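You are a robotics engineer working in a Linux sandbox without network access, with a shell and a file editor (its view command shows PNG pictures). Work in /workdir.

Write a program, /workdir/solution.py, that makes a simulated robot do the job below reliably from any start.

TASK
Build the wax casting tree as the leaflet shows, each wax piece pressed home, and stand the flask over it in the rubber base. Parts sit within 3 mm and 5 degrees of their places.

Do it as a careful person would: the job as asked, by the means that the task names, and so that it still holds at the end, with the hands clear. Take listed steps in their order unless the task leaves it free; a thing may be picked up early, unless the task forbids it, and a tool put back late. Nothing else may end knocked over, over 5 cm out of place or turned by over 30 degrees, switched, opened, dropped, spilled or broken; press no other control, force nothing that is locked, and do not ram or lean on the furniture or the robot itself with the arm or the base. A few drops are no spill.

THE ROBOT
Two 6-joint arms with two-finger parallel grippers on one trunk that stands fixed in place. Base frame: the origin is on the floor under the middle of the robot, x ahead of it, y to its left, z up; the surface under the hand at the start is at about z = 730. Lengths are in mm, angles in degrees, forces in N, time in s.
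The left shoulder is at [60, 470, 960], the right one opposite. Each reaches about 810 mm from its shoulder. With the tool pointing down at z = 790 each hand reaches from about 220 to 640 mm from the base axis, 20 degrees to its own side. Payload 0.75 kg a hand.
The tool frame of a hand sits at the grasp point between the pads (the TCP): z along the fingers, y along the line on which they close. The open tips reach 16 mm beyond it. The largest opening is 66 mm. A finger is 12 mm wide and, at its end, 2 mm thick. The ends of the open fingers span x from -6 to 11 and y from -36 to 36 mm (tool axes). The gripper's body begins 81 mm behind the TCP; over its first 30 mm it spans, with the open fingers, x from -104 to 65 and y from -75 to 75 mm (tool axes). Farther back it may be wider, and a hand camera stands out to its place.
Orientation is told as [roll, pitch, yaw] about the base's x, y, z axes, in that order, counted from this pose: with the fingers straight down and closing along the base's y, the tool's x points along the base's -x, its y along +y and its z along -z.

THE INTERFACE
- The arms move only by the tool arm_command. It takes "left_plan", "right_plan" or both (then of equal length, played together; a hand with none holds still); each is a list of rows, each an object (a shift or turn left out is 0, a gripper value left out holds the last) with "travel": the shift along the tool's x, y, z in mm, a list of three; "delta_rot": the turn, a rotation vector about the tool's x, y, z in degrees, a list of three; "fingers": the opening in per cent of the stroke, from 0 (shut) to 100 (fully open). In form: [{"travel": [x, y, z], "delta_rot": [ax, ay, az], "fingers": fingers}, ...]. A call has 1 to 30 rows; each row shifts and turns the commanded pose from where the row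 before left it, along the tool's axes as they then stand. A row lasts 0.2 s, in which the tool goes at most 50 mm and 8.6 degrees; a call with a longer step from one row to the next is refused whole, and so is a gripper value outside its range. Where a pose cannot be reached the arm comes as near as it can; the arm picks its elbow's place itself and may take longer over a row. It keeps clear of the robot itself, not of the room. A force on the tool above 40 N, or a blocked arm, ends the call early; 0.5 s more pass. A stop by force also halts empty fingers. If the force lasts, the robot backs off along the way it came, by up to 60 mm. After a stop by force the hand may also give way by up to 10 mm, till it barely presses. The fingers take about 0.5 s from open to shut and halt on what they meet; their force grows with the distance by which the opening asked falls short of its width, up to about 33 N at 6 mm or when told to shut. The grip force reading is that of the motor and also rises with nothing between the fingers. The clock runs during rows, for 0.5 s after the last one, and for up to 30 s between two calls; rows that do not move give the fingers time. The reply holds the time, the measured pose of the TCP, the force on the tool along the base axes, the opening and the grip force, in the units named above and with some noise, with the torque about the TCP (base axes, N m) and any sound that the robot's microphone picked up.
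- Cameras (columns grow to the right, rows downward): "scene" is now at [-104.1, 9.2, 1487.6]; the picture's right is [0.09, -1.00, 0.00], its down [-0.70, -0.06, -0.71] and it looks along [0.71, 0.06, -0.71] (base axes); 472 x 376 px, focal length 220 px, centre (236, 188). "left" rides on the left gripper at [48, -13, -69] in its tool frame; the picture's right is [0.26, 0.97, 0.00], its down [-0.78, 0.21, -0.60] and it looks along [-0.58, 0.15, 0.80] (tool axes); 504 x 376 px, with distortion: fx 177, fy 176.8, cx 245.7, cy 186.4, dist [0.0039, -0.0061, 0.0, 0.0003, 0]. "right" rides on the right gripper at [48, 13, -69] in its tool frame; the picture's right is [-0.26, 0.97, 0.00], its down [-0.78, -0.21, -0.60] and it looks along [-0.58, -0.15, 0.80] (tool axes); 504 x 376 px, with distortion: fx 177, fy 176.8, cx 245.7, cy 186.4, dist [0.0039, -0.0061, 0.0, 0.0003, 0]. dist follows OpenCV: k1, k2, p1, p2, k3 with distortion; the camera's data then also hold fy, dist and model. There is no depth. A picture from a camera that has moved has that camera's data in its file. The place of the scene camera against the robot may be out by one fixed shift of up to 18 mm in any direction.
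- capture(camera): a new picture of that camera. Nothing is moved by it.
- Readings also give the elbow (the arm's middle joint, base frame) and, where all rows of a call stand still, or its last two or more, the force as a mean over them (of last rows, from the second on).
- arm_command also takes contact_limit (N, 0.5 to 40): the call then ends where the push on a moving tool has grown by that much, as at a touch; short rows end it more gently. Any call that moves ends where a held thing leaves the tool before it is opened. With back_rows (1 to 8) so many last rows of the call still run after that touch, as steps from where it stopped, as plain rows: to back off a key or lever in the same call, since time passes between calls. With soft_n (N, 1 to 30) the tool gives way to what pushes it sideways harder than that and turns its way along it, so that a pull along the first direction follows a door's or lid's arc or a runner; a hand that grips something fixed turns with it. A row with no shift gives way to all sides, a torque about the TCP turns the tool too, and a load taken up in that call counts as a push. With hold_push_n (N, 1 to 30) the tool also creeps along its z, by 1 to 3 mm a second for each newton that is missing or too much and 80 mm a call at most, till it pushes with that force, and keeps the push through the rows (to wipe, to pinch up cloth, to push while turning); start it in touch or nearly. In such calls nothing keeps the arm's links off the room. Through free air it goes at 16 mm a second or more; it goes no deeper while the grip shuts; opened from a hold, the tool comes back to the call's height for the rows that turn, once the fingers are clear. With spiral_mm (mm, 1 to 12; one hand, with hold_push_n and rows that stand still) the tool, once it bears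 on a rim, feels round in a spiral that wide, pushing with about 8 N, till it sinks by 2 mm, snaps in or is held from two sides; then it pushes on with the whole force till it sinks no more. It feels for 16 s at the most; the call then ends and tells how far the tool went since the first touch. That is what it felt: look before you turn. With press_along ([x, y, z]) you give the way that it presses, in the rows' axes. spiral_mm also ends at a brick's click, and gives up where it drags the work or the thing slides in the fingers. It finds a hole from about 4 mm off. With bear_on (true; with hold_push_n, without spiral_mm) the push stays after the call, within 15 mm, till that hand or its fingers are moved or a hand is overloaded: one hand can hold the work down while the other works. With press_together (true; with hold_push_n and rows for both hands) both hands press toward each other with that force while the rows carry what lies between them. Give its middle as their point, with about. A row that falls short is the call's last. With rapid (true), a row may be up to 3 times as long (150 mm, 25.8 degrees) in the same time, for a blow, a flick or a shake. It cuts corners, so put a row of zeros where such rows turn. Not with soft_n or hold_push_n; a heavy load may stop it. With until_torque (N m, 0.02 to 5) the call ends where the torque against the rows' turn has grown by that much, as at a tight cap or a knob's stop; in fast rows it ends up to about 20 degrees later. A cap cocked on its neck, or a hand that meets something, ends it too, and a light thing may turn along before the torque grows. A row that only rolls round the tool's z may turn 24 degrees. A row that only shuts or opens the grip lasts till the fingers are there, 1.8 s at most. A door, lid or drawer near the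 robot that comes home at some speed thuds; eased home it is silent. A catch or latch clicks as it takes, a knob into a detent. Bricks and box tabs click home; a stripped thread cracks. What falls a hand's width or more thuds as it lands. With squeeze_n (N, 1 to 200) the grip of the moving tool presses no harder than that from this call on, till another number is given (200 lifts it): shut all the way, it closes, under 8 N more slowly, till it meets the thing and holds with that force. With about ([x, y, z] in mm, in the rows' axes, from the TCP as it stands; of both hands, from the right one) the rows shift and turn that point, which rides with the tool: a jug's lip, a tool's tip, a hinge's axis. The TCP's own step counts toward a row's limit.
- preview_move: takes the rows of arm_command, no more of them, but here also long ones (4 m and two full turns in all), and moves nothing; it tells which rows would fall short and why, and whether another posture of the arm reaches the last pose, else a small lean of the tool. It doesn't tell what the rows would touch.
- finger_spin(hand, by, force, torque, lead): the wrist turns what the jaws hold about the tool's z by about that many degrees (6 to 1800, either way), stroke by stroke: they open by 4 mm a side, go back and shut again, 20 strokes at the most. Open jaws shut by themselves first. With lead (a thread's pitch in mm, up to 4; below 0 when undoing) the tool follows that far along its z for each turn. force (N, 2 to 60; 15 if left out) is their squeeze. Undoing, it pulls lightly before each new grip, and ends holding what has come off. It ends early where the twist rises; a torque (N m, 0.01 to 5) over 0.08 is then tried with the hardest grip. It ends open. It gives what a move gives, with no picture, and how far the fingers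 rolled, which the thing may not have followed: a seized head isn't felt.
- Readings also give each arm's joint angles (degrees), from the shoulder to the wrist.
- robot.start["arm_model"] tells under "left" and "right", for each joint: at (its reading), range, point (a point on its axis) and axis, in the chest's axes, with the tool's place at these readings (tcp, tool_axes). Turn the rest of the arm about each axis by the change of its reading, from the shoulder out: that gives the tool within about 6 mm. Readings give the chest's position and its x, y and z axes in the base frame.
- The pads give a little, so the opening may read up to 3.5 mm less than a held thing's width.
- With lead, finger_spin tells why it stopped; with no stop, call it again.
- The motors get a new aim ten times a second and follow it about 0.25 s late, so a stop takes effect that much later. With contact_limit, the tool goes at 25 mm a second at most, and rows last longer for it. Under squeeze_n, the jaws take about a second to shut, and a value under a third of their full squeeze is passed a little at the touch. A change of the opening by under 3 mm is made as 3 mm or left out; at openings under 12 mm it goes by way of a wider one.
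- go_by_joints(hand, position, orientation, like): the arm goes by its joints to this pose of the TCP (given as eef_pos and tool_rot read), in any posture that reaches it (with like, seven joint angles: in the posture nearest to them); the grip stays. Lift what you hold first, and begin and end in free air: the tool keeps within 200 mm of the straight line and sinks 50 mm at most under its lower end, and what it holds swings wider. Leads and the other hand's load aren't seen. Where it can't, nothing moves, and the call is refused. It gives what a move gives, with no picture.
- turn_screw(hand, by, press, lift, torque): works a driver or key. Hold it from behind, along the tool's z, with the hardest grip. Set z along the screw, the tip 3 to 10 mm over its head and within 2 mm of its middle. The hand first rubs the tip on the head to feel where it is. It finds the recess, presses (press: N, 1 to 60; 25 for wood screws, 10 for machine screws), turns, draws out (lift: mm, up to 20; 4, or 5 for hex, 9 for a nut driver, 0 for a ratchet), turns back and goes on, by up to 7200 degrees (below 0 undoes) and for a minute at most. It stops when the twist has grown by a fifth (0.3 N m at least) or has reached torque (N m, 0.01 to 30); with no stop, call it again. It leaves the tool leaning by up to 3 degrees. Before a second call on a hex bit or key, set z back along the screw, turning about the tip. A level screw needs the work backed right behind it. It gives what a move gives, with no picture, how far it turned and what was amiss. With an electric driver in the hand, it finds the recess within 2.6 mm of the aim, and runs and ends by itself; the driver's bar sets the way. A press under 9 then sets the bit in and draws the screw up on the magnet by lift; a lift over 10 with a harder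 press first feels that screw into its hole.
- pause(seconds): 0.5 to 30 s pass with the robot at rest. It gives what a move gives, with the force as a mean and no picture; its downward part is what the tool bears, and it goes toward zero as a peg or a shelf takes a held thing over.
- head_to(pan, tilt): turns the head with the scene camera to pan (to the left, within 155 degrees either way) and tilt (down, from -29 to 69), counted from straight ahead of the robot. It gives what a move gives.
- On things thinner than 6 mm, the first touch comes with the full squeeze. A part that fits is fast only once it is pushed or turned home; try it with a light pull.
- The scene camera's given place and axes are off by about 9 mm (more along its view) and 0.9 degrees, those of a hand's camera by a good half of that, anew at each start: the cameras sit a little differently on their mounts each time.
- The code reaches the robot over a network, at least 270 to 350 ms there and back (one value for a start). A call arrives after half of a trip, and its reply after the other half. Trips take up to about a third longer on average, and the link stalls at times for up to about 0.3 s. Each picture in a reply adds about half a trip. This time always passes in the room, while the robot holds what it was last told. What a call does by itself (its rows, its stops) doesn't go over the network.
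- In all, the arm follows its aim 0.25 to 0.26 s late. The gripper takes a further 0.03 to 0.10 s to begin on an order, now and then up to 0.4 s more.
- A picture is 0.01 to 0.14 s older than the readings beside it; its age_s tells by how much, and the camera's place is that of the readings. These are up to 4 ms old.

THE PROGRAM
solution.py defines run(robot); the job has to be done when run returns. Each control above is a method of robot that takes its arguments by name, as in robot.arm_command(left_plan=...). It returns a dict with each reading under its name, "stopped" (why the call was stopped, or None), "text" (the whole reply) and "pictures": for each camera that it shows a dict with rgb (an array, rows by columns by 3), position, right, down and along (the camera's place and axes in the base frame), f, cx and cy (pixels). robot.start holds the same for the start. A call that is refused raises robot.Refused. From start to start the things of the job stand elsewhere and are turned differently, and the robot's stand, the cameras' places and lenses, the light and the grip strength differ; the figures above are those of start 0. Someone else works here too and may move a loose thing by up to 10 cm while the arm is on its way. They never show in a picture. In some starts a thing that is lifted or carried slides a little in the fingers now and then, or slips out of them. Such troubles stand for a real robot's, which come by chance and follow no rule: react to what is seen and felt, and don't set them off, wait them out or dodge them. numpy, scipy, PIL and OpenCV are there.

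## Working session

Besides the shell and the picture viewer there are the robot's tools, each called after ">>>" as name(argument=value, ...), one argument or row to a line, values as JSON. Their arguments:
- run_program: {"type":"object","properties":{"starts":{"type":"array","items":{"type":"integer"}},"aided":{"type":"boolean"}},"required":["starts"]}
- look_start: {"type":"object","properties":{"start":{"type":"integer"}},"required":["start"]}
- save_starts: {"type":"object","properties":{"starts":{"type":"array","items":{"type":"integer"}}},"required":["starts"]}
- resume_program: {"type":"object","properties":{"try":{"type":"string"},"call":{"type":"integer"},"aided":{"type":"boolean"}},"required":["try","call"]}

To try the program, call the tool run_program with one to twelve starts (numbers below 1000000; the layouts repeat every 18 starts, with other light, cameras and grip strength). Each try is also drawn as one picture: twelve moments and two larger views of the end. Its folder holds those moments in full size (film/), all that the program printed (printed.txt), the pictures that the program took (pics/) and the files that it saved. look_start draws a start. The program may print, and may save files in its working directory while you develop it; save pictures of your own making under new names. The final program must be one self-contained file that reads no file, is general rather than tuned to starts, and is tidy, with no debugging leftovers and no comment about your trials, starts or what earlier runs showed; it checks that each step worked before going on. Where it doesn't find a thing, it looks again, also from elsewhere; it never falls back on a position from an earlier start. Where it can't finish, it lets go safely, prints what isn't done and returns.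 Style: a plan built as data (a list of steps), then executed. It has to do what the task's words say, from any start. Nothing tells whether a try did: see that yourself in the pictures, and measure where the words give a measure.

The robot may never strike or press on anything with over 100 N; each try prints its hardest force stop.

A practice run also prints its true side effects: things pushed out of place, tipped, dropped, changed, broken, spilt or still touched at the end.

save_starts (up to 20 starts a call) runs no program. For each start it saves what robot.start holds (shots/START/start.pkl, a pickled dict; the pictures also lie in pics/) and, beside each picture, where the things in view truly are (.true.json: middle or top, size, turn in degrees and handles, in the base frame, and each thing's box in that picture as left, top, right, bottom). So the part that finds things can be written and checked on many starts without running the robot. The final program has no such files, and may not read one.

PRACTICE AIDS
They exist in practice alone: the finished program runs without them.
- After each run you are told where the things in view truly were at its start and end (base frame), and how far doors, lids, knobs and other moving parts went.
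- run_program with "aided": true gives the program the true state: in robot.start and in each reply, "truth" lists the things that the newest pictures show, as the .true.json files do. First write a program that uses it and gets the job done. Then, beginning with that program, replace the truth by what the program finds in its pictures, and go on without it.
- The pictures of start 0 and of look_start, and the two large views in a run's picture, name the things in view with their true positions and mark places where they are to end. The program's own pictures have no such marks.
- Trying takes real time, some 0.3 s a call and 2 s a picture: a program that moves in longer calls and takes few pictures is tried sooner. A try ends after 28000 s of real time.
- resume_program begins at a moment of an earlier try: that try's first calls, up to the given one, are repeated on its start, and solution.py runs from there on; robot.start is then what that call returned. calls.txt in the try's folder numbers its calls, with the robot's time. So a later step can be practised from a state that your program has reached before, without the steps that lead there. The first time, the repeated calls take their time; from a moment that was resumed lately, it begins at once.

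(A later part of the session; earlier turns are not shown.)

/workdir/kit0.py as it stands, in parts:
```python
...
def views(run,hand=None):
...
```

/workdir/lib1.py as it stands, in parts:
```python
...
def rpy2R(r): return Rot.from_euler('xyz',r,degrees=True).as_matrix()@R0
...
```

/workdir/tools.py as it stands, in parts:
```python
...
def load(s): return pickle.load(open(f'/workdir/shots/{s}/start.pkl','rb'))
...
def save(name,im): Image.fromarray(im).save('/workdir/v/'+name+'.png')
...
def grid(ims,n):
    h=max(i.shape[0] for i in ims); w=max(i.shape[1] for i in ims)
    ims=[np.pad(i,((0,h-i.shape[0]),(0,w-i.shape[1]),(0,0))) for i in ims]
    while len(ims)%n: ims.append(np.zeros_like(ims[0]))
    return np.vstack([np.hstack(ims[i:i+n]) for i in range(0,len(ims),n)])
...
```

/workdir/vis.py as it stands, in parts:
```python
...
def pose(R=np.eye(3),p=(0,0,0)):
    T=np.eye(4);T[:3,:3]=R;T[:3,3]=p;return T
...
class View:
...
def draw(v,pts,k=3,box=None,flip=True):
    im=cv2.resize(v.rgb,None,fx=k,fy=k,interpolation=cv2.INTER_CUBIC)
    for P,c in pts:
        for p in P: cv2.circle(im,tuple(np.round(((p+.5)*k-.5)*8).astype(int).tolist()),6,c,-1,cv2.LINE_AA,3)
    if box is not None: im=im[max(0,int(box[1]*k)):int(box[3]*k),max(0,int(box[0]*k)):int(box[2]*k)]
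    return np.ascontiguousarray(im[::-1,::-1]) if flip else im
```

View /workdir/v/a.png

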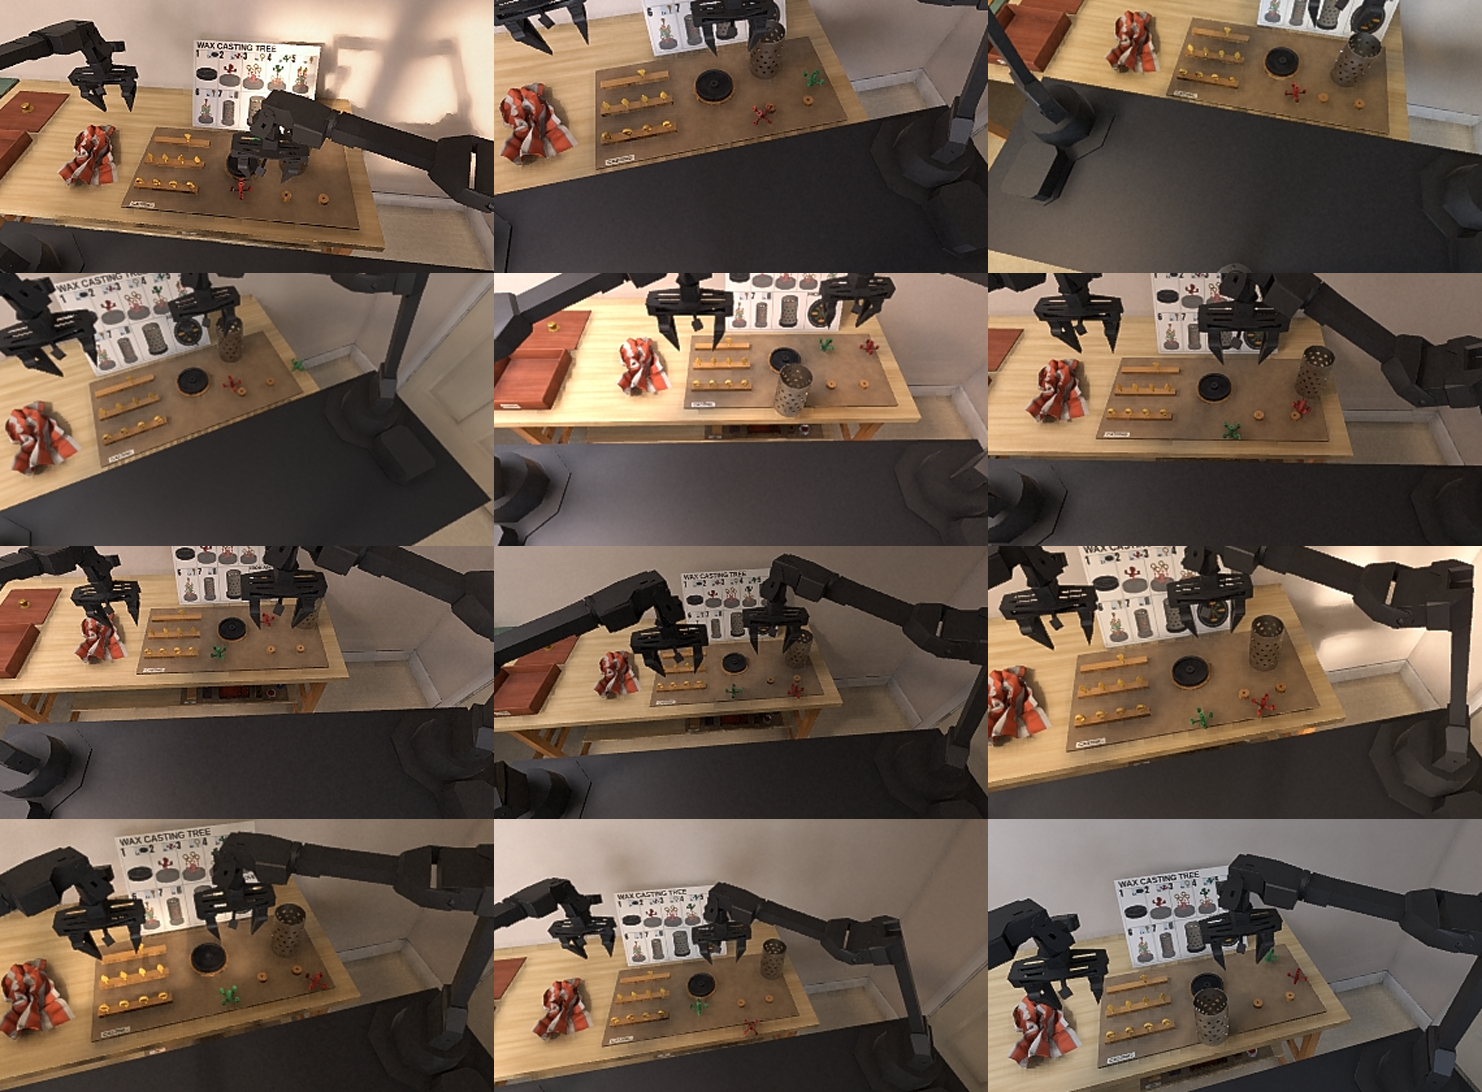

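```bash
cd /workdir && cat > t4.py <<'E'
from tools import *; from kit0 import *; from lib1 import rpy2R
np.set_printoptions(suppress=True,precision=2,linewidth=150)
V=views('008_start30')
for h in('left','right'):
    E=[]
    for v in V:
        if v.cam==h: M=inv(pose(rpy2R(v.read[h+'_tool_rot']),v.read[h+'_eef_pos']))@v.T;E.append(np.r_[M[:3,3],np.degrees(Rot.from_matrix(M[:3,:3]).as_rotvec())])
    S=V[0].start;M=inv(pose(rpy2R(S[h+'_tool_rot']),S[h+'_eef_pos']))@View(S['pictures'][h]).T
    print(np.median(E,0),np.std(E,0),M[:3,3])
def line(v,a,b): return v.px(app(inv(v.T),np.linspace(a,b,150)))
ims=[]
for v in [View(load(s)['pictures']['scene']) for s in (0,3,4)]+[V[i] for i in (8,52,55,35,31,32)]:
    v.rgb=(255*(v.rgb/255)**.55).astype(np.uint8);pts=[]
    for x,z,c in((180,833,(255,0,0)),(160,833,(0,255,0)),(200,780,(0,0,255))):
        X=app(inv(v.T),np.linspace([x,-600,z],[x,600,z],100));X=X[X[:,2]>.4*np.linalg.norm(X,axis=1)];pts.append((v.px(X),c))
    ims.append(draw(v,pts,1,flip=v.w>480))
save('a',grid(ims,3))
E
python3 t4.py
```

```text
[ 48.32 -12.79 -68.95 -31.18 -23.96  72.33] [0.23 0.32 0.24 0.07 0.07 0.05] [ 48.26 -12.56 -68.8 ]
[ 48.08  12.49 -69.75 -25.63 -33.25 100.74] [0.33 0.35 0.22 0.07 0.08 0.09] [ 48.26  12.23 -69.72]
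```

View /workdir/v/a.png

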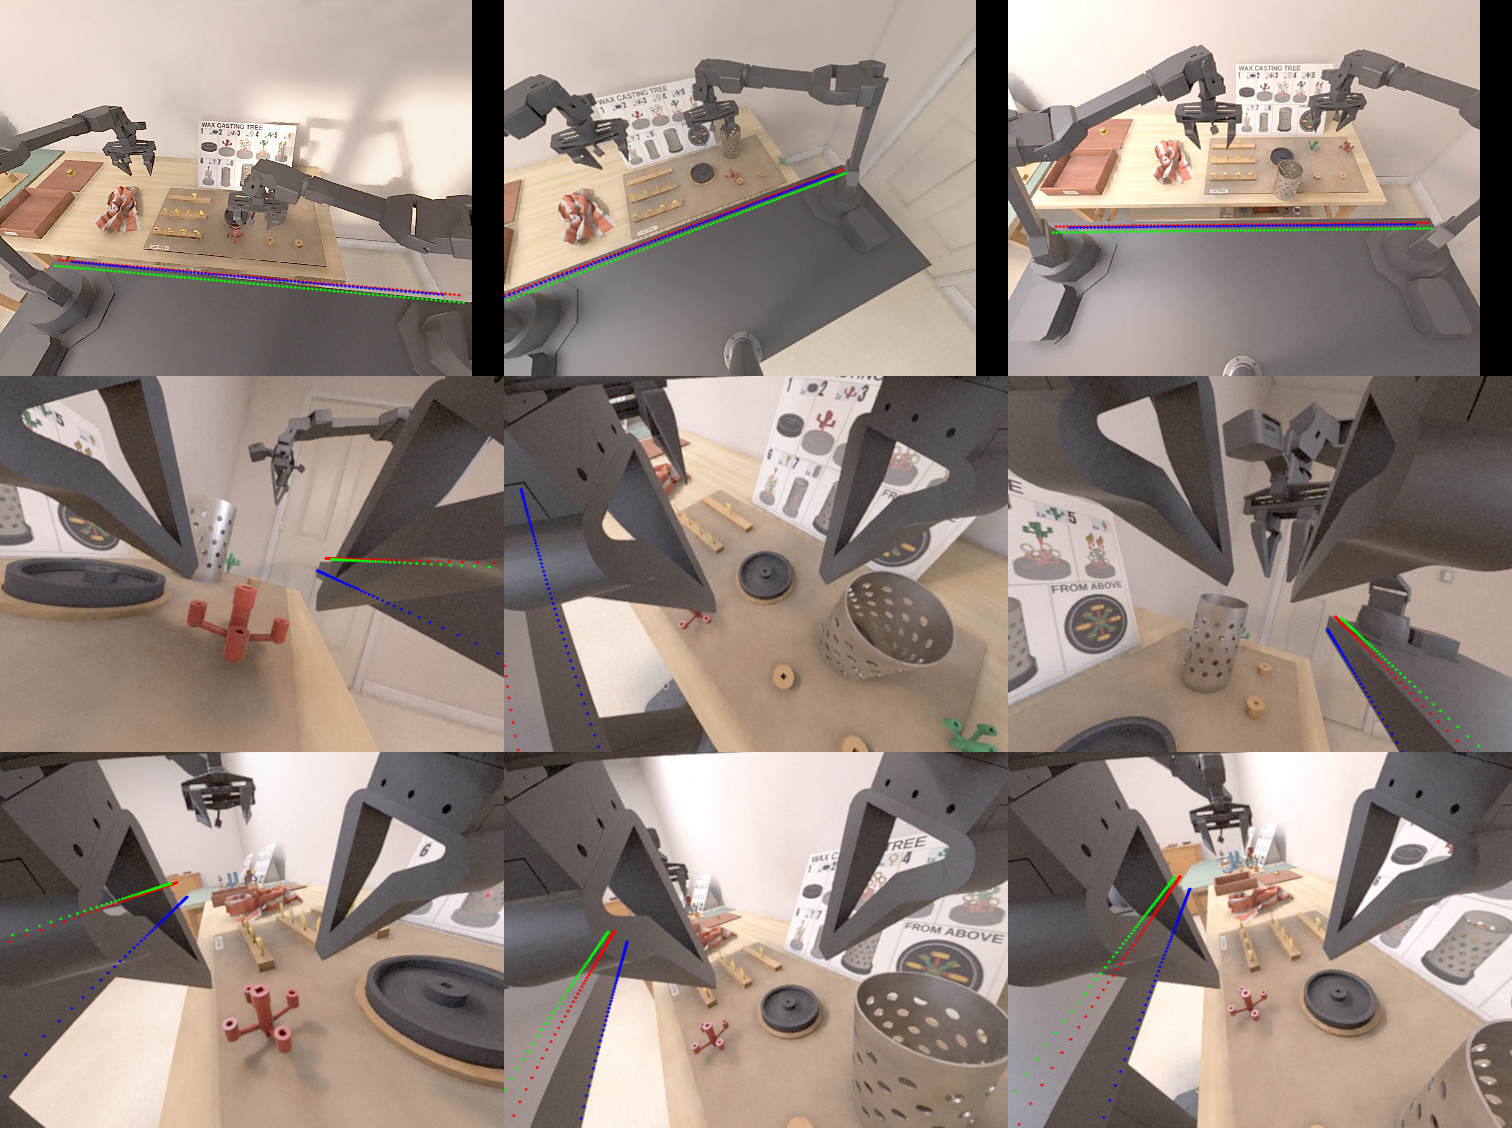

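```bash
mkdir -p /workdir/src && cd /workdir/src && cat > a_geometry.py <<'E'
"""Builds the wax casting tree and stands the flask over it.

Every thing is a solid model whose outline is fitted to the camera pictures. One Kalman filter
holds the places of the things together with the errors of the arms and of the cameras.
Lengths are in mm and joint angles in degrees.
"""
import itertools

import cv2
import numpy as np
from scipy.linalg import block_diag
from scipy.spatial import ConvexHull
from scipy.spatial.transform import Rotation

# ------------------------------------------------------------------------------------ geometry

EX, EY, EZ = np.eye(3)
DEG = np.pi / 180


class Trouble(Exception):
    """A step could not be done."""


def unit(v):
    return v / np.maximum(np.linalg.norm(v, axis=-1, keepdims=True), 1e-12)


def skew(v):
    return np.array([[0, -v[2], v[1]], [v[2], 0, -v[0]], [-v[1], v[0], 0]])


def turn(vector):
    """The rotation matrix of a rotation vector in radians."""
    angle = max(np.linalg.norm(vector), 1e-12)
    K = skew(np.asarray(vector) / angle)
    return np.eye(3) + np.sin(angle) * K + (1 - np.cos(angle)) * K @ K


def pose(R=np.eye(3), p=(0, 0, 0)):
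    T = np.eye(4)
    T[:3, :3], T[:3, 3] = R, p
    return T


def shift(x=0, y=0, z=0):
    return pose(p=(x, y, z))


def spin(degrees, axis=EZ):
    return pose(turn(axis * degrees * DEG))


def inverse(T):
    return pose(T[:3, :3].T, -T[:3, :3].T @ T[:3, 3])


def carry(T, points):
    return np.asarray(points) @ T[:3, :3].T + T[:3, 3]


def twist(x):
    return pose(turn(x[3:]), x[:3])


def untwist(T):
    return np.r_[T[:3, 3], Rotation.from_matrix(T[:3, :3]).as_rotvec()]


def adjoint(T):
    R = T[:3, :3]
    return np.block([[R, skew(T[:3, 3]) @ R], [np.zeros((3, 3)), R]])


def between(A, B, share):
    return A @ twist(share * untwist(inverse(A) @ B))


def heading(T):
    return np.arctan2(T[1, 0], T[0, 0]) / DEG


def angle_between(a, b):
    return np.arccos(np.clip(unit(a) @ unit(b), -1, 1)) / DEG


def wrap(angle, period=360):
    return (angle + period / 2) % period - period / 2


def spread(mm, degrees):
    """Six standard deviations of a pose; each argument is one number or three."""
    return np.r_[np.ones(3) * mm, np.ones(3) * degrees * DEG]


def box(xs, ys, zs):
    return np.array(list(itertools.product(xs, ys, zs)), float)


def circle(radius, sides):
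    t = np.arange(sides + 1) * 2 * np.pi / sides
    return radius * (1 + (np.pi / sides) ** 2 / 3) * np.c_[np.cos(t), np.sin(t)]


def rod(a, b, radius, end_radius=None, sides=16):
    a, b = np.array(a, float), np.array(b, float)
    along = unit(b - a)
    across = unit(np.cross(along, EY if abs(along[1]) < 0.9 else EX))
    rim = circle(1, sides)[1:] @ [across, np.cross(along, across)]
    return np.vstack([a + radius * rim, b + (end_radius or radius) * rim])


def post(x, y, low, high, radius, end_radius=None, sides=16):
    return rod([x, y, low], [x, y, high], radius, end_radius, sides)


def lathe(section, sides):
    """The convex pieces of a ring whose section is given as (radius, z) corners."""
    rims = np.array([np.c_[circle(r, sides), np.full(sides + 1, z)] for r, z in section])
    return [rims[:, i:i + 2].reshape(-1, 3) for i in range(sides)]


def tube(inner, outer, low, high, sides=36):
    return lathe(list(itertools.product((inner, outer), (low, high))), sides)


def loft(sections):
    return [np.vstack(pair) for pair in zip(sections, sections[1:])]


class Shape:
    """A solid made of convex parts, given as (material, list of corner arrays) pairs."""

    def __init__(self, *groups):
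        self.parts = [corners for _, parts in groups for corners in parts]
        self.material = np.array([material for material, parts in groups for _ in parts])
        planes, balls, edges = [], [], []
        for number, corners in enumerate(self.parts):
            hull = ConvexHull(corners)
            normals = hull.equations[:, :3]
            planes.append(hull.equations[np.unique(hull.equations.round(4) + 0.0, axis=0, return_index=True)[1]])
            middle = (corners.min(0) + corners.max(0)) / 2
            balls.append([*middle, np.linalg.norm(corners - middle, axis=1).max()])
            edges += [[*corners[face[i - 1]], *corners[face[i - 2]], *normals[f], *normals[other], number]
                      for f, face in enumerate(hull.simplices) for i, other in enumerate(hull.neighbors[f])
                      if other > f and normals[f] @ normals[other] < 0.99999]
        most = max(map(len, planes))
        self.planes = np.array([np.vstack([p, np.tile(p[0], (most - len(p), 1))]) for p in planes])
        self.balls, self.edges = np.array(balls), np.array(edges)
        self.corners = np.vstack(self.parts)
        self.middle = (self.corners.min(0) + self.corners.max(0)) / 2
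        self.radius = np.linalg.norm(self.corners - self.middle, axis=1).max()

    def cast(self, eye, rays):
        """Distance, material and surface normal where each ray first meets the solid."""
        offset, radius = self.balls[:, :3] - eye, self.balls[:, 3]
        along = rays @ offset.T
        ray, part = np.nonzero(((offset ** 2).sum(1) - along ** 2 < radius ** 2) & (along > -radius))
        slope = np.einsum("nfj,nj->nf", self.planes[part, :, :3], rays[ray])
        slope[np.abs(slope) < 1e-9] = 1e-9
        cross = -(self.planes @ np.r_[eye, 1])[part] / slope
        entries = np.where(slope < 0, cross, -1e9)
        entry = entries.max(1)
        hit = np.flatnonzero((entry > 0) & (entry < np.where(slope > 0, cross, 1e9).min(1)))
        hit = hit[np.argsort(-entry[hit])]
        return ray[hit], entry[hit], self.material[part[hit]], self.planes[part[hit], entries[hit].argmax(1), :3]

    def outline(self, eye, step):
        """Points on the outline and the creases, a given angle apart, with their outward normals."""
        a, b, first, second = np.split(self.edges[:, :12], 4, axis=1)
        front, other = ((eye - a) * first).sum(1) > 0, ((eye - a) * second).sum(1) > 0
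        keep = (front != other) | (front & ((first * second).sum(1) < 0.5))
        a, b, outward, part = a[keep], b[keep], (first + second)[keep], self.edges[keep, 12].astype(int)
        length = np.linalg.norm(unit(a - eye) - unit(b - eye), axis=1) / step
        ends = np.r_[0, np.cumsum(length)]
        at = np.arange(0.5, ends[-1])
        i = np.searchsorted(ends, at) - 1
        points = a[i] + ((at - ends[i]) / length[i])[:, None] * (b - a)[i]
        normals = unit(np.cross((b - a)[i], points - eye))
        normals *= np.sign((normals * outward[i]).sum(1) + 1e-9)[:, None]
        return points, normals, self.material[part[i]]

    def clearance(self, points, radii, within):
        """A lower bound of the distance between the solid and a set of balls."""
        near = np.linalg.norm(points - self.middle, axis=1) - radii < self.radius + within
        points, radii = points[near], radii[near]
        rough = np.linalg.norm(points[:, None] - self.balls[:, :3], axis=2) - self.balls[:, 3]
        i, part = np.nonzero(rough - radii[:, None] < within)
        planes = self.planes[part]
        distance = (np.einsum("nfj,nj->nf", planes[..., :3], points[i]) + planes[..., 3]).max(1)
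        return (np.maximum(distance, rough[i, part]) - radii[i]).min(initial=within)


E
cat > b_models.py <<'E'
# -------------------------------------------------------------------------------------- models

ROOM, TABLE, BOARD, WOOD, YELLOW, RED, GREEN, RUBBER, STEEL, HOLE, ROBOT = range(11)
# How each material looks beside the board: log(R/G), log(G/B) and a share of log brightness.
LOOKS = np.array([[-0.15, -0.15, 0.2], [-0.05, 0.1, 0.25], [0, 0, 0], [0.15, 0.2, 0.1], [0.05, 0.7, 0.15],
                  [0.9, -0.15, -0.1], [-0.9, 0.25, 0.05], [-0.25, -0.25, -0.35], [-0.2, -0.2, 0],
                  [0, 0, -0.7], [-0.25, -0.25, -0.35]])

PEG = 9.0
BOSS_TOP, BASE_FLOOR, RACK_TOP = 22.0, 8.0, 14.0
RED_TOP, RED_CUP_TOP, GREEN_TOP, GREEN_CUP_TOP = 45.5, 29.2, 53.5, 40.3
RED_CUPS = [(27, 0), (0, 27), (-27, 0), (0, -27)]
GREEN_CUPS = [(17.7, 17.7), (-17.7, 17.7), (-17.7, -17.7), (17.7, -17.7)]
RACKS = {"ring": [(-110, y) for y in (290, 240, 190, 140)],
         "leaf": [(-20, y) for y in (290, 240, 190, 140)],
         "fan": [(70, 190)]}
PUCKS = [(-105, -135), (-105, -225)]
FLASK_RADIUS, FLASK_HEIGHT = 44.5, 140.0


def round_hole(x, y, z):
    return post(x, y, z - 0.1, z + 0.05, 2.2, sides=12)


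def square_hole(x, y, z):
    return box((x - 3.1, x + 3.1), (y - 3.1, y + 3.1), (z - 0.1, z + 0.05))


def tier(colour, trunk, hole, cups, cup_top):
    low = cup_top - 12.3
    return Shape((colour, [box((-2.7, 2.7), (-2.7, 2.7), (0, PEG)), *trunk]),
                 (colour, [post(x, y, low, cup_top, 5.1) for x, y in cups]),
                 (colour, [rod([0, 0, low - 4.9], [x, y, low + 0.5], 2.3, sides=8) for x, y in cups]),
                 (HOLE, [hole] + [round_hole(x, y, cup_top) for x, y in cups]))


def flat_piece(blade):
    return Shape((YELLOW, [post(0, 0, 0, PEG, 2, sides=12), post(0, 0, PEG, 13, 3.5, 2.2, sides=12), *blade]))


def blade(half_thickness, widths):
    return loft([box((-half_thickness, half_thickness), (-w, w), (z,)) for z, w in widths])


def finger(side, grow=0.0):
    """One finger in the tool's frame, with the jaws shut."""
    sections = [(16 + grow, -1.2, 7.9, 1.1), (-20, -13.6, 15.4, 17.1), (-38, -19.6, 19.2, 24.4),
                (-48, -23, 28.1, 25.4), (-54, -25, 27.8, 26), (-60, -23.5, 23.2, 27.9), (-81, -17, 17, 26)]
    return Shape((ROBOT, loft([box((far - grow, near + grow), side * np.array([1.55 - 0.09 * z - grow, back + grow]),
                                   (z,)) for z, far, near, back in sections])))


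SHAPES = {
    "board": Shape((BOARD, [box((-180, 140), (-330, 330), (-9, 0))]),
                   (WOOD, [box((x - 11, x + 11), (120, 310), (0, RACK_TOP)) for (x, _), *_ in RACKS.values()]),
                   (WOOD, tube(53, 59.5, 0, 6) + [post(x, y, 0, RACK_TOP, 14) for x, y in PUCKS]),
                   (HOLE, [round_hole(x, y, RACK_TOP) for holes in RACKS.values() for x, y in holes]),
                   (HOLE, [square_hole(x, y, RACK_TOP) for x, y in PUCKS])),
    "base": Shape((RUBBER, tube(45.5, 52, 0, 20) + [post(0, 0, 0, BASE_FLOOR, 48), post(0, 0, 0, BOSS_TOP, 12)]),
                  (HOLE, [square_hole(0, 0, BOSS_TOP)])),
    "red": tier(RED, [post(0, 0, PEG, RED_TOP, 5.9), post(0, 0, 34, RED_TOP, 6.95)],
                square_hole(0, 0, RED_TOP), RED_CUPS, RED_CUP_TOP),
    "green": tier(GREEN, [post(0, 0, PEG, GREEN_TOP, 5.9)], round_hole(0, 0, GREEN_TOP), GREEN_CUPS, GREEN_CUP_TOP),
    "ring": flat_piece([carry(shift(z=25) @ spin(90, EY), part) for part in
                        lathe([(8.8, -2.5), (8.8, 2.5), (10, -3), (10, 3), (10.9, -2.3), (10.9, 2.3)], 20)]),
    "leaf": flat_piece(blade(1.5, [(13, 1.5), (16, 3.8), (20, 6.8), (25, 8.5), (30, 7.7), (35, 6), (39, 3.3),
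                                   (42.3, 0.3)])),
    "fan": flat_piece(blade(1.5, [(13, 1.6), (18, 2.8), (24, 4.8), (30, 8.3), (35, 11.2), (38, 8.9), (40.2, 2.1)])),
    "flask": Shape((STEEL, tube(FLASK_RADIUS - 1.5, FLASK_RADIUS, 0, FLASK_HEIGHT))),
    "table": Shape((TABLE, [box((-215, 330), (-370, 900), (-40, -9))])),
    "leaflet": Shape((ROOM, [np.vstack([box((150, 230), (-330, 330), (-9,)), box((200, 230), (-330, 330), (265,))])])),
    "platform": Shape((ROBOT, [box((-300, 203), (-630, 630), (755, 835))])),
}


E
cat > c_belief.py <<'E'
# -------------------------------------------------------------------------------------- belief

class Belief:
    """The covariance of all that is uncertain. Each node owns six entries of the error state."""

    def __init__(self):
        self.nodes, self.P = [], np.zeros((0, 0))

    def add(self, node, sigma):
        self.nodes.append(node)
        self.P = block_diag(self.P, np.diag(sigma ** 2))
        return slice(len(self.P) - 6, len(self.P))

    def root(self):
        values, vectors = np.linalg.eigh(self.P)
        return vectors * np.sqrt(np.maximum(values, 0))

    def correct(self, x, P):
        for node in self.nodes:
            node.absorb(x[node.slot])
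        self.P = (P + P.T) / 2

    def measure(self, H, error, sigma):
        gain = self.P @ H.T @ np.linalg.inv(H @ self.P @ H.T + np.diag(sigma ** 2))
        self.correct(gain @ error, self.P - gain @ H @ self.P)


class Frame:
    """A pose on a parent frame; with sigma it is uncertain and part of the belief."""

    def __init__(self, belief, parent, T, sigma=None):
        self.belief, self.parent, self.T = belief, parent, T
        self.slot = None if sigma is None else belief.add(self, sigma)

    def absorb(self, x):
        self.T = self.T @ twist(x)

    def world(self, x=None):
        T = self.T if x is None or self.slot is None else self.T @ twist(x[self.slot])
        return self.parent.world(x) @ T if self.parent else T

    @property
    def position(self):
        return self.world()[:3, 3]

    def jacobian(self):
        """The twist of this frame, in the world's axes, for each entry of the error state."""
        J = self.parent.jacobian() if self.parent else np.zeros((6, len(self.belief.P)))
        if self.slot is not None:
            J[:, self.slot] += adjoint(self.world())
        return J

    def doubt(self, other):
        """The standard deviations of this frame's pose against another frame."""
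        J = adjoint(inverse(self.world())) @ (self.jacobian() - other.jacobian())
        return np.sqrt(np.diag(J @ self.belief.P @ J.T))

    def loosen(self, sigma, at=np.eye(4)):
        """Allows for an unknown movement, told in the axes of the local pose `at`."""
        A = adjoint(at) * sigma
        self.belief.P[self.slot, self.slot] += A @ A.T

    def reset(self, parent, T, sigma, at=np.eye(4)):
        self.parent, self.T = parent, T
        self.belief.P[self.slot, :] = self.belief.P[:, self.slot] = 0
        self.loosen(sigma, at)

    def attach(self, parent):
        """Hands the frame over to another parent without moving it."""
        T, F = self.world(), np.eye(len(self.belief.P))
        F[self.slot] = adjoint(inverse(T)) @ (self.jacobian() - parent.jacobian())
        self.belief.P = F @ self.belief.P @ F.T
        self.parent, self.T = parent, inverse(parent.world()) @ T

    def pin(self, T, sigma, at=np.eye(4)):
        """Takes the pose on the parent to be T, as firmly as sigma says in the axes of `at`."""
        H = np.zeros((6, len(self.belief.P)))
        H[:, self.slot] = adjoint(inverse(at))
        self.belief.measure(H, untwist(inverse(self.T @ at) @ T @ at), sigma)


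class Body(Frame):
    def __init__(self, belief, name, shape, parent, T, sigma=None):
        super().__init__(belief, parent, T, sigma)
        self.name, self.shape = name, shape
        self.support = self.samples = 0

    @property
    def middle(self):
        return carry(self.world(), self.shape.middle)


E
cat > d_vision.py <<'E'
# -------------------------------------------------------------------------------------- vision

def first_hits(bodies, poses, eye, rays):
    """Distance, material and normal of the first surface along each ray."""
    distance, material, normal = np.full(len(rays), 1e9), np.full(len(rays), ROOM), np.zeros_like(rays)
    for body, T in zip(bodies, poses):
        offset, radius = carry(T, body.shape.middle) - eye, body.shape.radius
        near = np.flatnonzero(offset @ offset - (rays @ offset) ** 2 < radius ** 2)
        if len(near):
            ray, far, stuff, facing = body.shape.cast(carry(inverse(T), eye), rays[near] @ T[:3, :3])
            closer = far < distance[near[ray]]
            i = near[ray[closer]]
            distance[i], material[i], normal[i] = far[closer], stuff[closer], facing[closer] @ T[:3, :3].T
    return distance, material, normal


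class Outline:
    """The visible edge points of one body, in its own frame, with the change of look across each."""

    def __init__(self, body, points, normals, contrast):
        self.body, self.points, self.normals, self.contrast = body, points, normals, contrast


class View:
    """A picture, taken by a camera whose pose is a frame of the belief."""

    def __init__(self, picture, camera):
        self.camera, self.rgb = camera, picture["rgb"]
        self.focal = np.array([picture["f"], picture.get("fy", picture["f"])])
        self.centre = np.array([picture["cx"], picture["cy"]])
        self.distortion = np.array(picture.get("dist", np.zeros(5)), float)
        self.size = np.array(self.rgb.shape[1::-1])
        self.colour = cv2.GaussianBlur(self.rgb.astype(np.float32), (0, 0), 0.6)
        r, g, b = np.log(self.colour + 8).transpose(2, 0, 1)
        self.looks = {0: np.dstack([r - g, g - b, (r + g) * 0.175])}
        self.noise = max(1.5, np.median(np.linalg.norm(self.colour[:, 2:] - self.colour[:, :-2], axis=2)) / 2)

    def pixels(self, points):
        """Projects points given in the camera's frame."""
        x, y = np.moveaxis(points[..., :2] / np.maximum(points[..., 2:], 1e-3), -1, 0)
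        k1, k2, p1, p2, k3 = self.distortion
        r = np.minimum(x * x + y * y, 4)
        g = 1 + r * (k1 + r * (k2 + r * k3))
        bent = [x * g + 2 * p1 * x * y + p2 * (r + 2 * x * x), y * g + 2 * p2 * x * y + p1 * (r + 2 * y * y)]
        return np.stack(bent, -1) * self.focal + self.centre

    def project(self, points):
        return self.pixels(carry(inverse(self.camera.world()), points))

    def rays(self, pixels):
        plain = (np.reshape(pixels, (-1, 1, 2)) - self.centre) / self.focal
        plain = cv2.undistortPoints(plain, np.eye(3), self.distortion)[:, 0]
        return unit(np.c_[plain, np.ones(len(plain))]) @ self.camera.world()[:3, :3].T

    def inside(self, pixels, margin=4):
        return ((pixels >= margin) & (pixels < self.size - margin)).all(-1)

    def look(self, blur):
        if blur not in self.looks:
            self.looks[blur] = cv2.GaussianBlur(self.looks[0], (0, 0), blur)
        return self.looks[blur]

    @staticmethod
    def at(image, pixels):
        return cv2.remap(image, pixels.astype(np.float32), None, cv2.INTER_LINEAR, borderMode=cv2.BORDER_REPLICATE)

    def outlines(self, wanted, scene, x=None):
        camera = self.camera.world(x)
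        eye, poses, found = camera[:3, 3], [body.world(x) for body in scene], []
        for body in wanted:
            T = body.world(x)
            step = 1.5 if body.shape.radius < 50 else 3.5
            points, normals, inner = body.shape.outline(carry(inverse(T), eye), step / self.focal[0])
            seen = carry(inverse(camera) @ T, points)
            keep = (seen[:, 2] > 15) & self.inside(self.pixels(seen))
            found.append((points[keep], normals[keep], inner[keep], T))
        sight = np.vstack([carry(T, points) - eye for points, _, _, T in found])
        side = np.vstack([normals @ T[:3, :3].T for _, normals, _, T in found]) / self.focal[0]
        inner = np.concatenate([item[2] for item in found])
        far, rays = np.linalg.norm(sight, axis=1), unit(sight)
        hits = first_hits(scene, poses, eye, unit(np.vstack([rays, rays - side, rays + 1.5 * side])))
        distance, material, normal = (a.reshape(3, len(rays), *a.shape[1:]) for a in hits)
        crease = np.isin(inner, (WOOD, BOARD, RUBBER)) & ((normal[1] * normal[2]).sum(1) < 0.5)
        visible = (distance[0] > far - 0.3) & (material[1] == inner) & ((material[2] != inner) | crease)
        visible &= (distance[2] > far * 0.95 - 3) & (material[2] != ROBOT)
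        contrast = LOOKS[inner] - LOOKS[material[2]]
        cuts = np.cumsum([len(item[0]) for item in found])[:-1]
        return [Outline(body, points[ok], normals[ok], change[ok]) for body, (points, normals, _, _), ok, change
                in zip(wanted, found, np.split(visible, cuts), np.split(contrast, cuts)) if ok.sum() >= 8]

    def linearize(self, outline, T):
        """Pixels, outward directions and pixel shifts per twist of an outline at pose T in the camera."""
        seen = carry(T, outline.points)
        pixels = self.pixels(seen)
        slopes = np.stack([self.pixels(seen + 0.01 * axis) - pixels for axis in T[:3, :3].T], -1) / 0.01
        along = np.cross(outline.normals, unit(seen) @ T[:3, :3])
        across = unit(np.einsum("nij,nj->ni", slopes, along))[:, ::-1] * [1, -1]
        across *= np.sign(np.einsum("ni,nij,nj->n", across, slopes, outline.normals))[:, None]
        return pixels, across, np.concatenate([slopes, np.cross(outline.points[:, None], slopes)], -1)

    def agreement(self, pixels, across, contrast, blur):
        """How well the picture changes across edge points as their materials lead one to expect."""
        image, step = self.look(blur), across * max(1.3, 1.2 * blur)
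        change = self.at(image, pixels - step) - self.at(image, pixels + step)
        return (change * contrast).sum(-1) / np.maximum((contrast ** 2).sum(-1), 0.05) ** 0.75

    def edges(self, pixels, across, contrast, reach):
        """The distance from each point to the nearest fitting edge, and that edge's worth."""
        steps = np.arange(-np.ceil(reach) - 1, np.ceil(reach) + 1.1, 0.5)
        line, along = pixels[:, None] + across[:, None] * steps[:, None], across[:, None, ::-1] * [0.7, -0.7]
        profile = sum(self.at(self.colour, line + k * along) for k in (-1, 0, 1)) / 3
        slope = np.linalg.norm(profile[:, 2:] - profile[:, :-2], axis=2)
        before, peak, after = slope[:, :-2], slope[:, 1:-1], slope[:, 2:]
        fitting = np.clip(self.agreement(line[:, 2:-2], across[:, None], contrast[:, None], 0) / 0.2, 0, 1)
        fitting[~contrast.any(1)] = 0.5
        worth = fitting * np.clip(peak / self.noise / 3 - 0.2, 0, 1) * (peak >= before) * (peak > after)
        rank = worth * np.sqrt(peak) * np.exp(-0.5 * (steps[2:-2] / reach) ** 2)
        best = np.arange(len(pixels)), rank.argmax(1)
        bend = np.minimum(before - 2 * peak + after, -1e-6)[best]
        return steps[2:-2][best[1]] + np.clip(0.25 * (before - after)[best] / bend, -0.5, 0.5), worth[best]

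    def search(self, outlines, gains, rng):
        """A coarse search among the likely states for the one that puts the outlines on edges."""
        rows = []
        for outline, gain in zip(outlines, gains):
            pixels, across, shifts = self.linearize(outline, inverse(self.camera.world()) @ outline.body.world())
            usable = np.flatnonzero(outline.contrast.any(1))
            pick = usable[::1 + len(usable) // int(4 * np.sqrt(len(usable)) + 1)]
            rows.append((pixels[pick], across[pick], outline.contrast[pick], shifts[pick] @ gain))
        pixels, across, contrast, shifts = map(np.concatenate, zip(*rows))
        if len(pixels) < 8:
            return np.zeros(shifts.shape[2])
        flat = shifts.reshape(-1, shifts.shape[2])
        power, axes = np.linalg.eigh(flat.T @ flat / len(pixels))
        size, axes = np.sqrt(power[power > 0.1]), axes[:, power > 0.1]
        if size.max(initial=0) < 1:
            return np.zeros(shifts.shape[2])
        shifts = (flat @ axes).T.astype(np.float32)
        states = rng.standard_normal((1500, len(size))) * 1.3
        for blur in [b for b in (6, 4, 4, 3, 2, 2) if b < size.max()] + [1, 1, 0, 0]:
            states[0] = 0
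            moved = pixels + (states @ shifts).reshape(len(states), -1, 2)
            score = (np.clip(self.agreement(moved, across, contrast, blur) * 2.5, -0.3, 1) * self.inside(moved, 0))
            best = states[np.argsort((states ** 2).sum(1) - score.mean(1) * 150)[:25]]
            jitter = rng.standard_normal((500, len(size))) * np.minimum(0.6, max(blur, 0.7) * 0.6 / size)
            states = np.vstack([best[:1], best, best[rng.integers(25, size=500)] + jitter * rng.random((500, 1))])
        return axes @ best[0]

    def fit(self, wanted, scene, rng, needed=()):
        """Updates the belief from this picture; nothing changes unless the needed bodies are found."""
        belief = self.camera.belief
        count = len(belief.P)
        for body in wanted:
            body.support = body.samples = 0
        outlines = self.outlines(wanted, scene)
        if not outlines:
            return not needed
        root, own = belief.root(), self.camera.jacobian()
        gains = {body: adjoint(inverse(body.world())) @ (body.jacobian() - own) @ root for body in wanted}
        state = self.search(outlines, [gains[o.body] for o in outlines], rng)
        slack = {body: np.zeros(7) for body in wanted}
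        for round_, reach in enumerate((3.5, 3, 2.5, 2, 1.5, 1.5, 1.5)):
            x = root @ state
            if round_ in (0, 3):
                outlines = self.outlines(wanted, scene, x)
            camera, terms = inverse(self.camera.world(x)), []
            H, g = np.eye(count), -state
            for outline in outlines:
                body = outline.body
                term = self.evidence(outline, camera @ body.world(x), slack[body], reach)
                if round_ < 3 or body.support > 0.25:
                    terms.append((body, *term))
            for body, A, b, floor in terms:
                ease = A[:6] @ np.linalg.inv(A + np.diag(floor ** -2))
                H += gains[body].T @ (A[:6, :6] - ease @ A[:, :6]) @ gains[body]
                g = g + gains[body].T @ (b[:6] - ease @ b)
            step = np.linalg.solve(H, g)
            state = state + step
            for body, A, b, floor in terms:
                slack[body] = np.linalg.solve(A + np.diag(floor ** -2), b - A[:, :6] @ gains[body] @ step)
        self.surprise = state @ state
        if any(body.support < 0.4 for body in needed):
            return False
        belief.correct(root @ state, root @ np.linalg.solve(H, root.T))
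        return True

    def evidence(self, outline, T, slack, reach):
        """Normal equations for a body's twist and for a swelling of its outline, with their noise floor."""
        body = outline.body
        pixels, across, shifts = self.linearize(outline, T)
        J = np.c_[np.einsum("ni,nij->nj", across, shifts), outline.contrast.any(1)]
        expected = J @ slack
        error, worth = self.edges(pixels + across * expected[:, None], across, outline.contrast, reach)
        weight = worth / (1 + (error / (0.6 * reach)) ** 2) ** 2
        body.samples = outline.contrast.any(1).sum()
        body.support = (worth * (np.abs(error) < 1))[outline.contrast.any(1)].sum() / max(body.samples, 1)
        weight *= min(1, np.sqrt(100 / len(weight))) / 0.6 ** 2
        distance = np.linalg.norm(carry(T, outline.points), axis=1).mean()
        floor = np.r_[spread(distance * 6e-4, 0.15 if body.shape.radius < 50 else 0.03), 0.2]
        return J.T @ (J * weight[:, None]), J.T @ (weight * (error + expected)), floor


E
cat > e_arm.py <<'E'
# ---------------------------------------------------------------------------------------- arms

JOINTS = [0, 1, 3, 4, 5, 6]
TOOL_DOWN = np.diag([-1.0, 1.0, -1.0])
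FULL_GAP = 66.0


def picture_pose(picture):
    axes = np.c_[picture["right"], picture["down"], picture["along"]]
    return pose(Rotation.from_matrix(axes).as_matrix(), picture["position"])


class Kinematics:
    """A six-joint arm with a spherical wrist, as the robot's own model describes it."""

    def __init__(self, model, chest):
        self.at, self.range = np.array(model["at"])[JOINTS], np.array(model["range"])[JOINTS]
        self.points, self.axes = np.array(model["point"])[JOINTS] + chest, unit(np.array(model["axis"])[JOINTS])
        self.tool = pose(Rotation.from_matrix(np.array(model["tool_axes"]).T).as_matrix(), model["tcp"] + chest)
        self.tool, self.points, self.axes = self.chain(np.zeros(6))
        self.at = np.zeros(6)
        self.shoulder, elbow, wrist = self.points[[1, 2, 4]]
        self.upper, self.fore = elbow - self.shoulder, wrist - elbow
        self.wrist = carry(inverse(self.tool), wrist)
        self.signs = np.sign([self.axes[0, 2], self.axes[3] @ self.fore, self.axes[5] @ self.fore])

    def chain(self, q):
        """The tool's pose and each joint's point and axis."""
        T, points, axes = np.eye(4), [], []
        for point, axis, angle in zip(self.points, self.axes, (q - self.at) * DEG):
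            points.append(carry(T, point))
            axes.append(T[:3, :3] @ axis)
            R = turn(axis * angle)
            T = T @ pose(R, point - R @ point)
        return T @ self.tool, np.array(points), np.array(axes)

    def forward(self, q):
        return self.chain(q)[0]

    def solve(self, poses):
        """Joint angles, elbow up and wrist bent down, for tool poses; NaN where out of reach."""
        poses = np.reshape(poses, (-1, 4, 4))
        x, y, z = (poses[:, :3, :3] @ self.wrist + poses[:, :3, 3] - self.shoulder).T
        a, b, far = np.linalg.norm(self.upper), np.linalg.norm(self.fore), np.sqrt(x * x + y * y + z * z)
        rise, azimuth = np.arctan2(z, np.hypot(x, y)), np.arctan2(y, x)
        upper = rise + np.arccos(np.clip((a * a + far * far - b * b) / (2 * a * far), -1, 1))
        fore = rise - np.arccos(np.clip((b * b + far * far - a * a) / (2 * b * far), -1, 1))
        shoulder = np.arctan2(self.upper[2], self.upper[0]) - upper
        pitch = np.arctan2(self.fore[2], self.fore[0]) - fore
        forearm = Rotation.from_euler("ZY", np.c_[azimuth, pitch])
        wrist = forearm.inv() * Rotation.from_matrix(poses[:, :3, :3] @ self.tool[:3, :3].T)
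        roll, bend, spin_ = wrist.as_euler("XYX").T
        q = np.c_[azimuth * self.signs[0], shoulder, pitch - shoulder,
                  roll * self.signs[1], bend, spin_ * self.signs[2]] / DEG
        q[far > a + b - 1] = np.nan
        return q

    def polish(self, q, T, rounds=2):
        """Newton steps that bring joint angles onto a tool pose."""
        for _ in range(rounds):
            now, points, axes = self.chain(q)
            J = np.vstack([np.cross(axes, now[:3, 3] - points).T, 200 * axes.T])
            error = np.r_[T[:3, 3] - now[:3, 3], 200 * Rotation.from_matrix(T[:3, :3] @ now[:3, :3].T).as_rotvec()]
            q = q + J.T @ np.linalg.solve(J @ J.T + 25 * np.eye(6), error) / DEG
        return q


class Joints:
    """The end of an arm's chain: its joint readings plus their unknown offsets."""

    def __init__(self, belief, kinematics):
        self.belief, self.kinematics = belief, kinematics
        self.q, self.offset = np.zeros(6), np.zeros(6)
        self.slot = belief.add(self, np.full(6, 1.3 * DEG))
        self.cache = None, None

    def absorb(self, x):
        self.offset = self.offset + x / DEG

    def chain(self, x=None):
        q = self.q + self.offset + (0 if x is None else x[self.slot] / DEG)
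        if not np.array_equal(q, self.cache[0]):
            self.cache = q, self.kinematics.chain(q)
        return self.cache[1]

    def world(self, x=None):
        return self.chain(x)[0]

    def jacobian(self):
        _, points, axes = self.chain()
        J = np.zeros((6, len(self.belief.P)))
        J[:, self.slot] = np.vstack([np.cross(points, axes).T, axes.T])
        return J


E
cd .. && cat > t4.py <<'E'
import glob
exec(''.join(open(f).read() for f in sorted(glob.glob('src/[a-e]_*.py'))))
import tools,time
np.set_printoptions(suppress=True,precision=3,linewidth=150)
for s in (0,5):
  S=tools.load(s)
  for h in('left','right'):
    K=Kinematics(S['arm_model'][h],np.array([0,0,960.]))
    print(K.upper,K.fore,K.wrist,K.signs,K.axes.round(3).tolist(),K.tool[:3,:3].round(3).tolist())
    q=np.array([30,20,60,-70,50,40.]);q1=K.solve(K.forward(q))[0];print(q1,K.polish(q1,K.forward(q)))
E
python3 t4.py
```

```text
[ 59.572   0.045 300.023] [  0.066  -0.05  299.972] [  -0.076   -0.031 -199.716] [-1. -1. -1.] [[0.0, 0.0, -1.0], [-0.0, 1.0, 0.0], [-0.0, 1.0, 0.0], [-0.0, -0.0, -1.0], [0.0, 1.0, -0.0], [0.0, -0.0, -1.0]] [[1.0, 0.001, -0.001], [-0.001, 1.0, 0.0], [0.001, -0.0, 1.0]]
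[ 29.992  20.004  59.981 -22.473  39.444  65.613] [ 30.825  14.428  70.809 -69.12   48.949  45.198]
[ 59.576   0.047 299.994] [  0.031  -0.086 300.01 ] [  -0.106   -0.017 -199.715] [1. 1. 1.] [[0.0, 0.0, 1.0], [0.0, 1.0, 0.0], [0.0, 1.0, -0.0], [0.0, -0.0, 1.0], [0.0, 1.0, 0.0], [0.0, -0.0, 1.0]] [[1.0, -0.001, -0.001], [0.001, 1.0, -0.0], [0.001, 0.0, 1.0]]
[ 29.989  19.994  59.985 -22.482  39.446  65.624] [ 30.826  14.42   70.826 -69.116  48.946  45.203]
[ 59.559  -0.027 300.042] [  0.095   0.059 300.019] [  -0.046   -0.016 -199.708] [-1. -1. -1.] [[0.0, 0.0, -1.0], [-0.0, 1.0, 0.0], [-0.0, 1.0, -0.0], [-0.0, 0.0, -1.0], [0.0, 1.0, 0.0], [-0.0, 0.0, -1.0]] [[1.0, 0.001, -0.001], [-0.001, 1.0, -0.0], [0.001, 0.0, 1.0]]
[ 29.991  19.992  60.009 -22.488  39.427  65.632] [ 30.826  14.432  70.802 -69.119  48.952  45.197]
[ 59.584   0.049 299.969] [ -0.019  -0.007 299.981] [  -0.076    0.048 -199.724] [1. 1. 1.] [[0.0, 0.0, 1.0], [-0.0, 1.0, 0.0], [-0.0, 1.0, 0.0], [0.0, 0.0, 1.0], [-0.0, 1.0, -0.0], [-0.0, 0.0, 1.0]] [[1.0, -0.001, -0.001], [0.001, 1.0, 0.0], [0.001, -0.0, 1.0]]
[ 30.007  20.003  59.996 -22.484  39.434  65.638] [ 30.828  14.414  70.836 -69.113  48.944  45.206]
```

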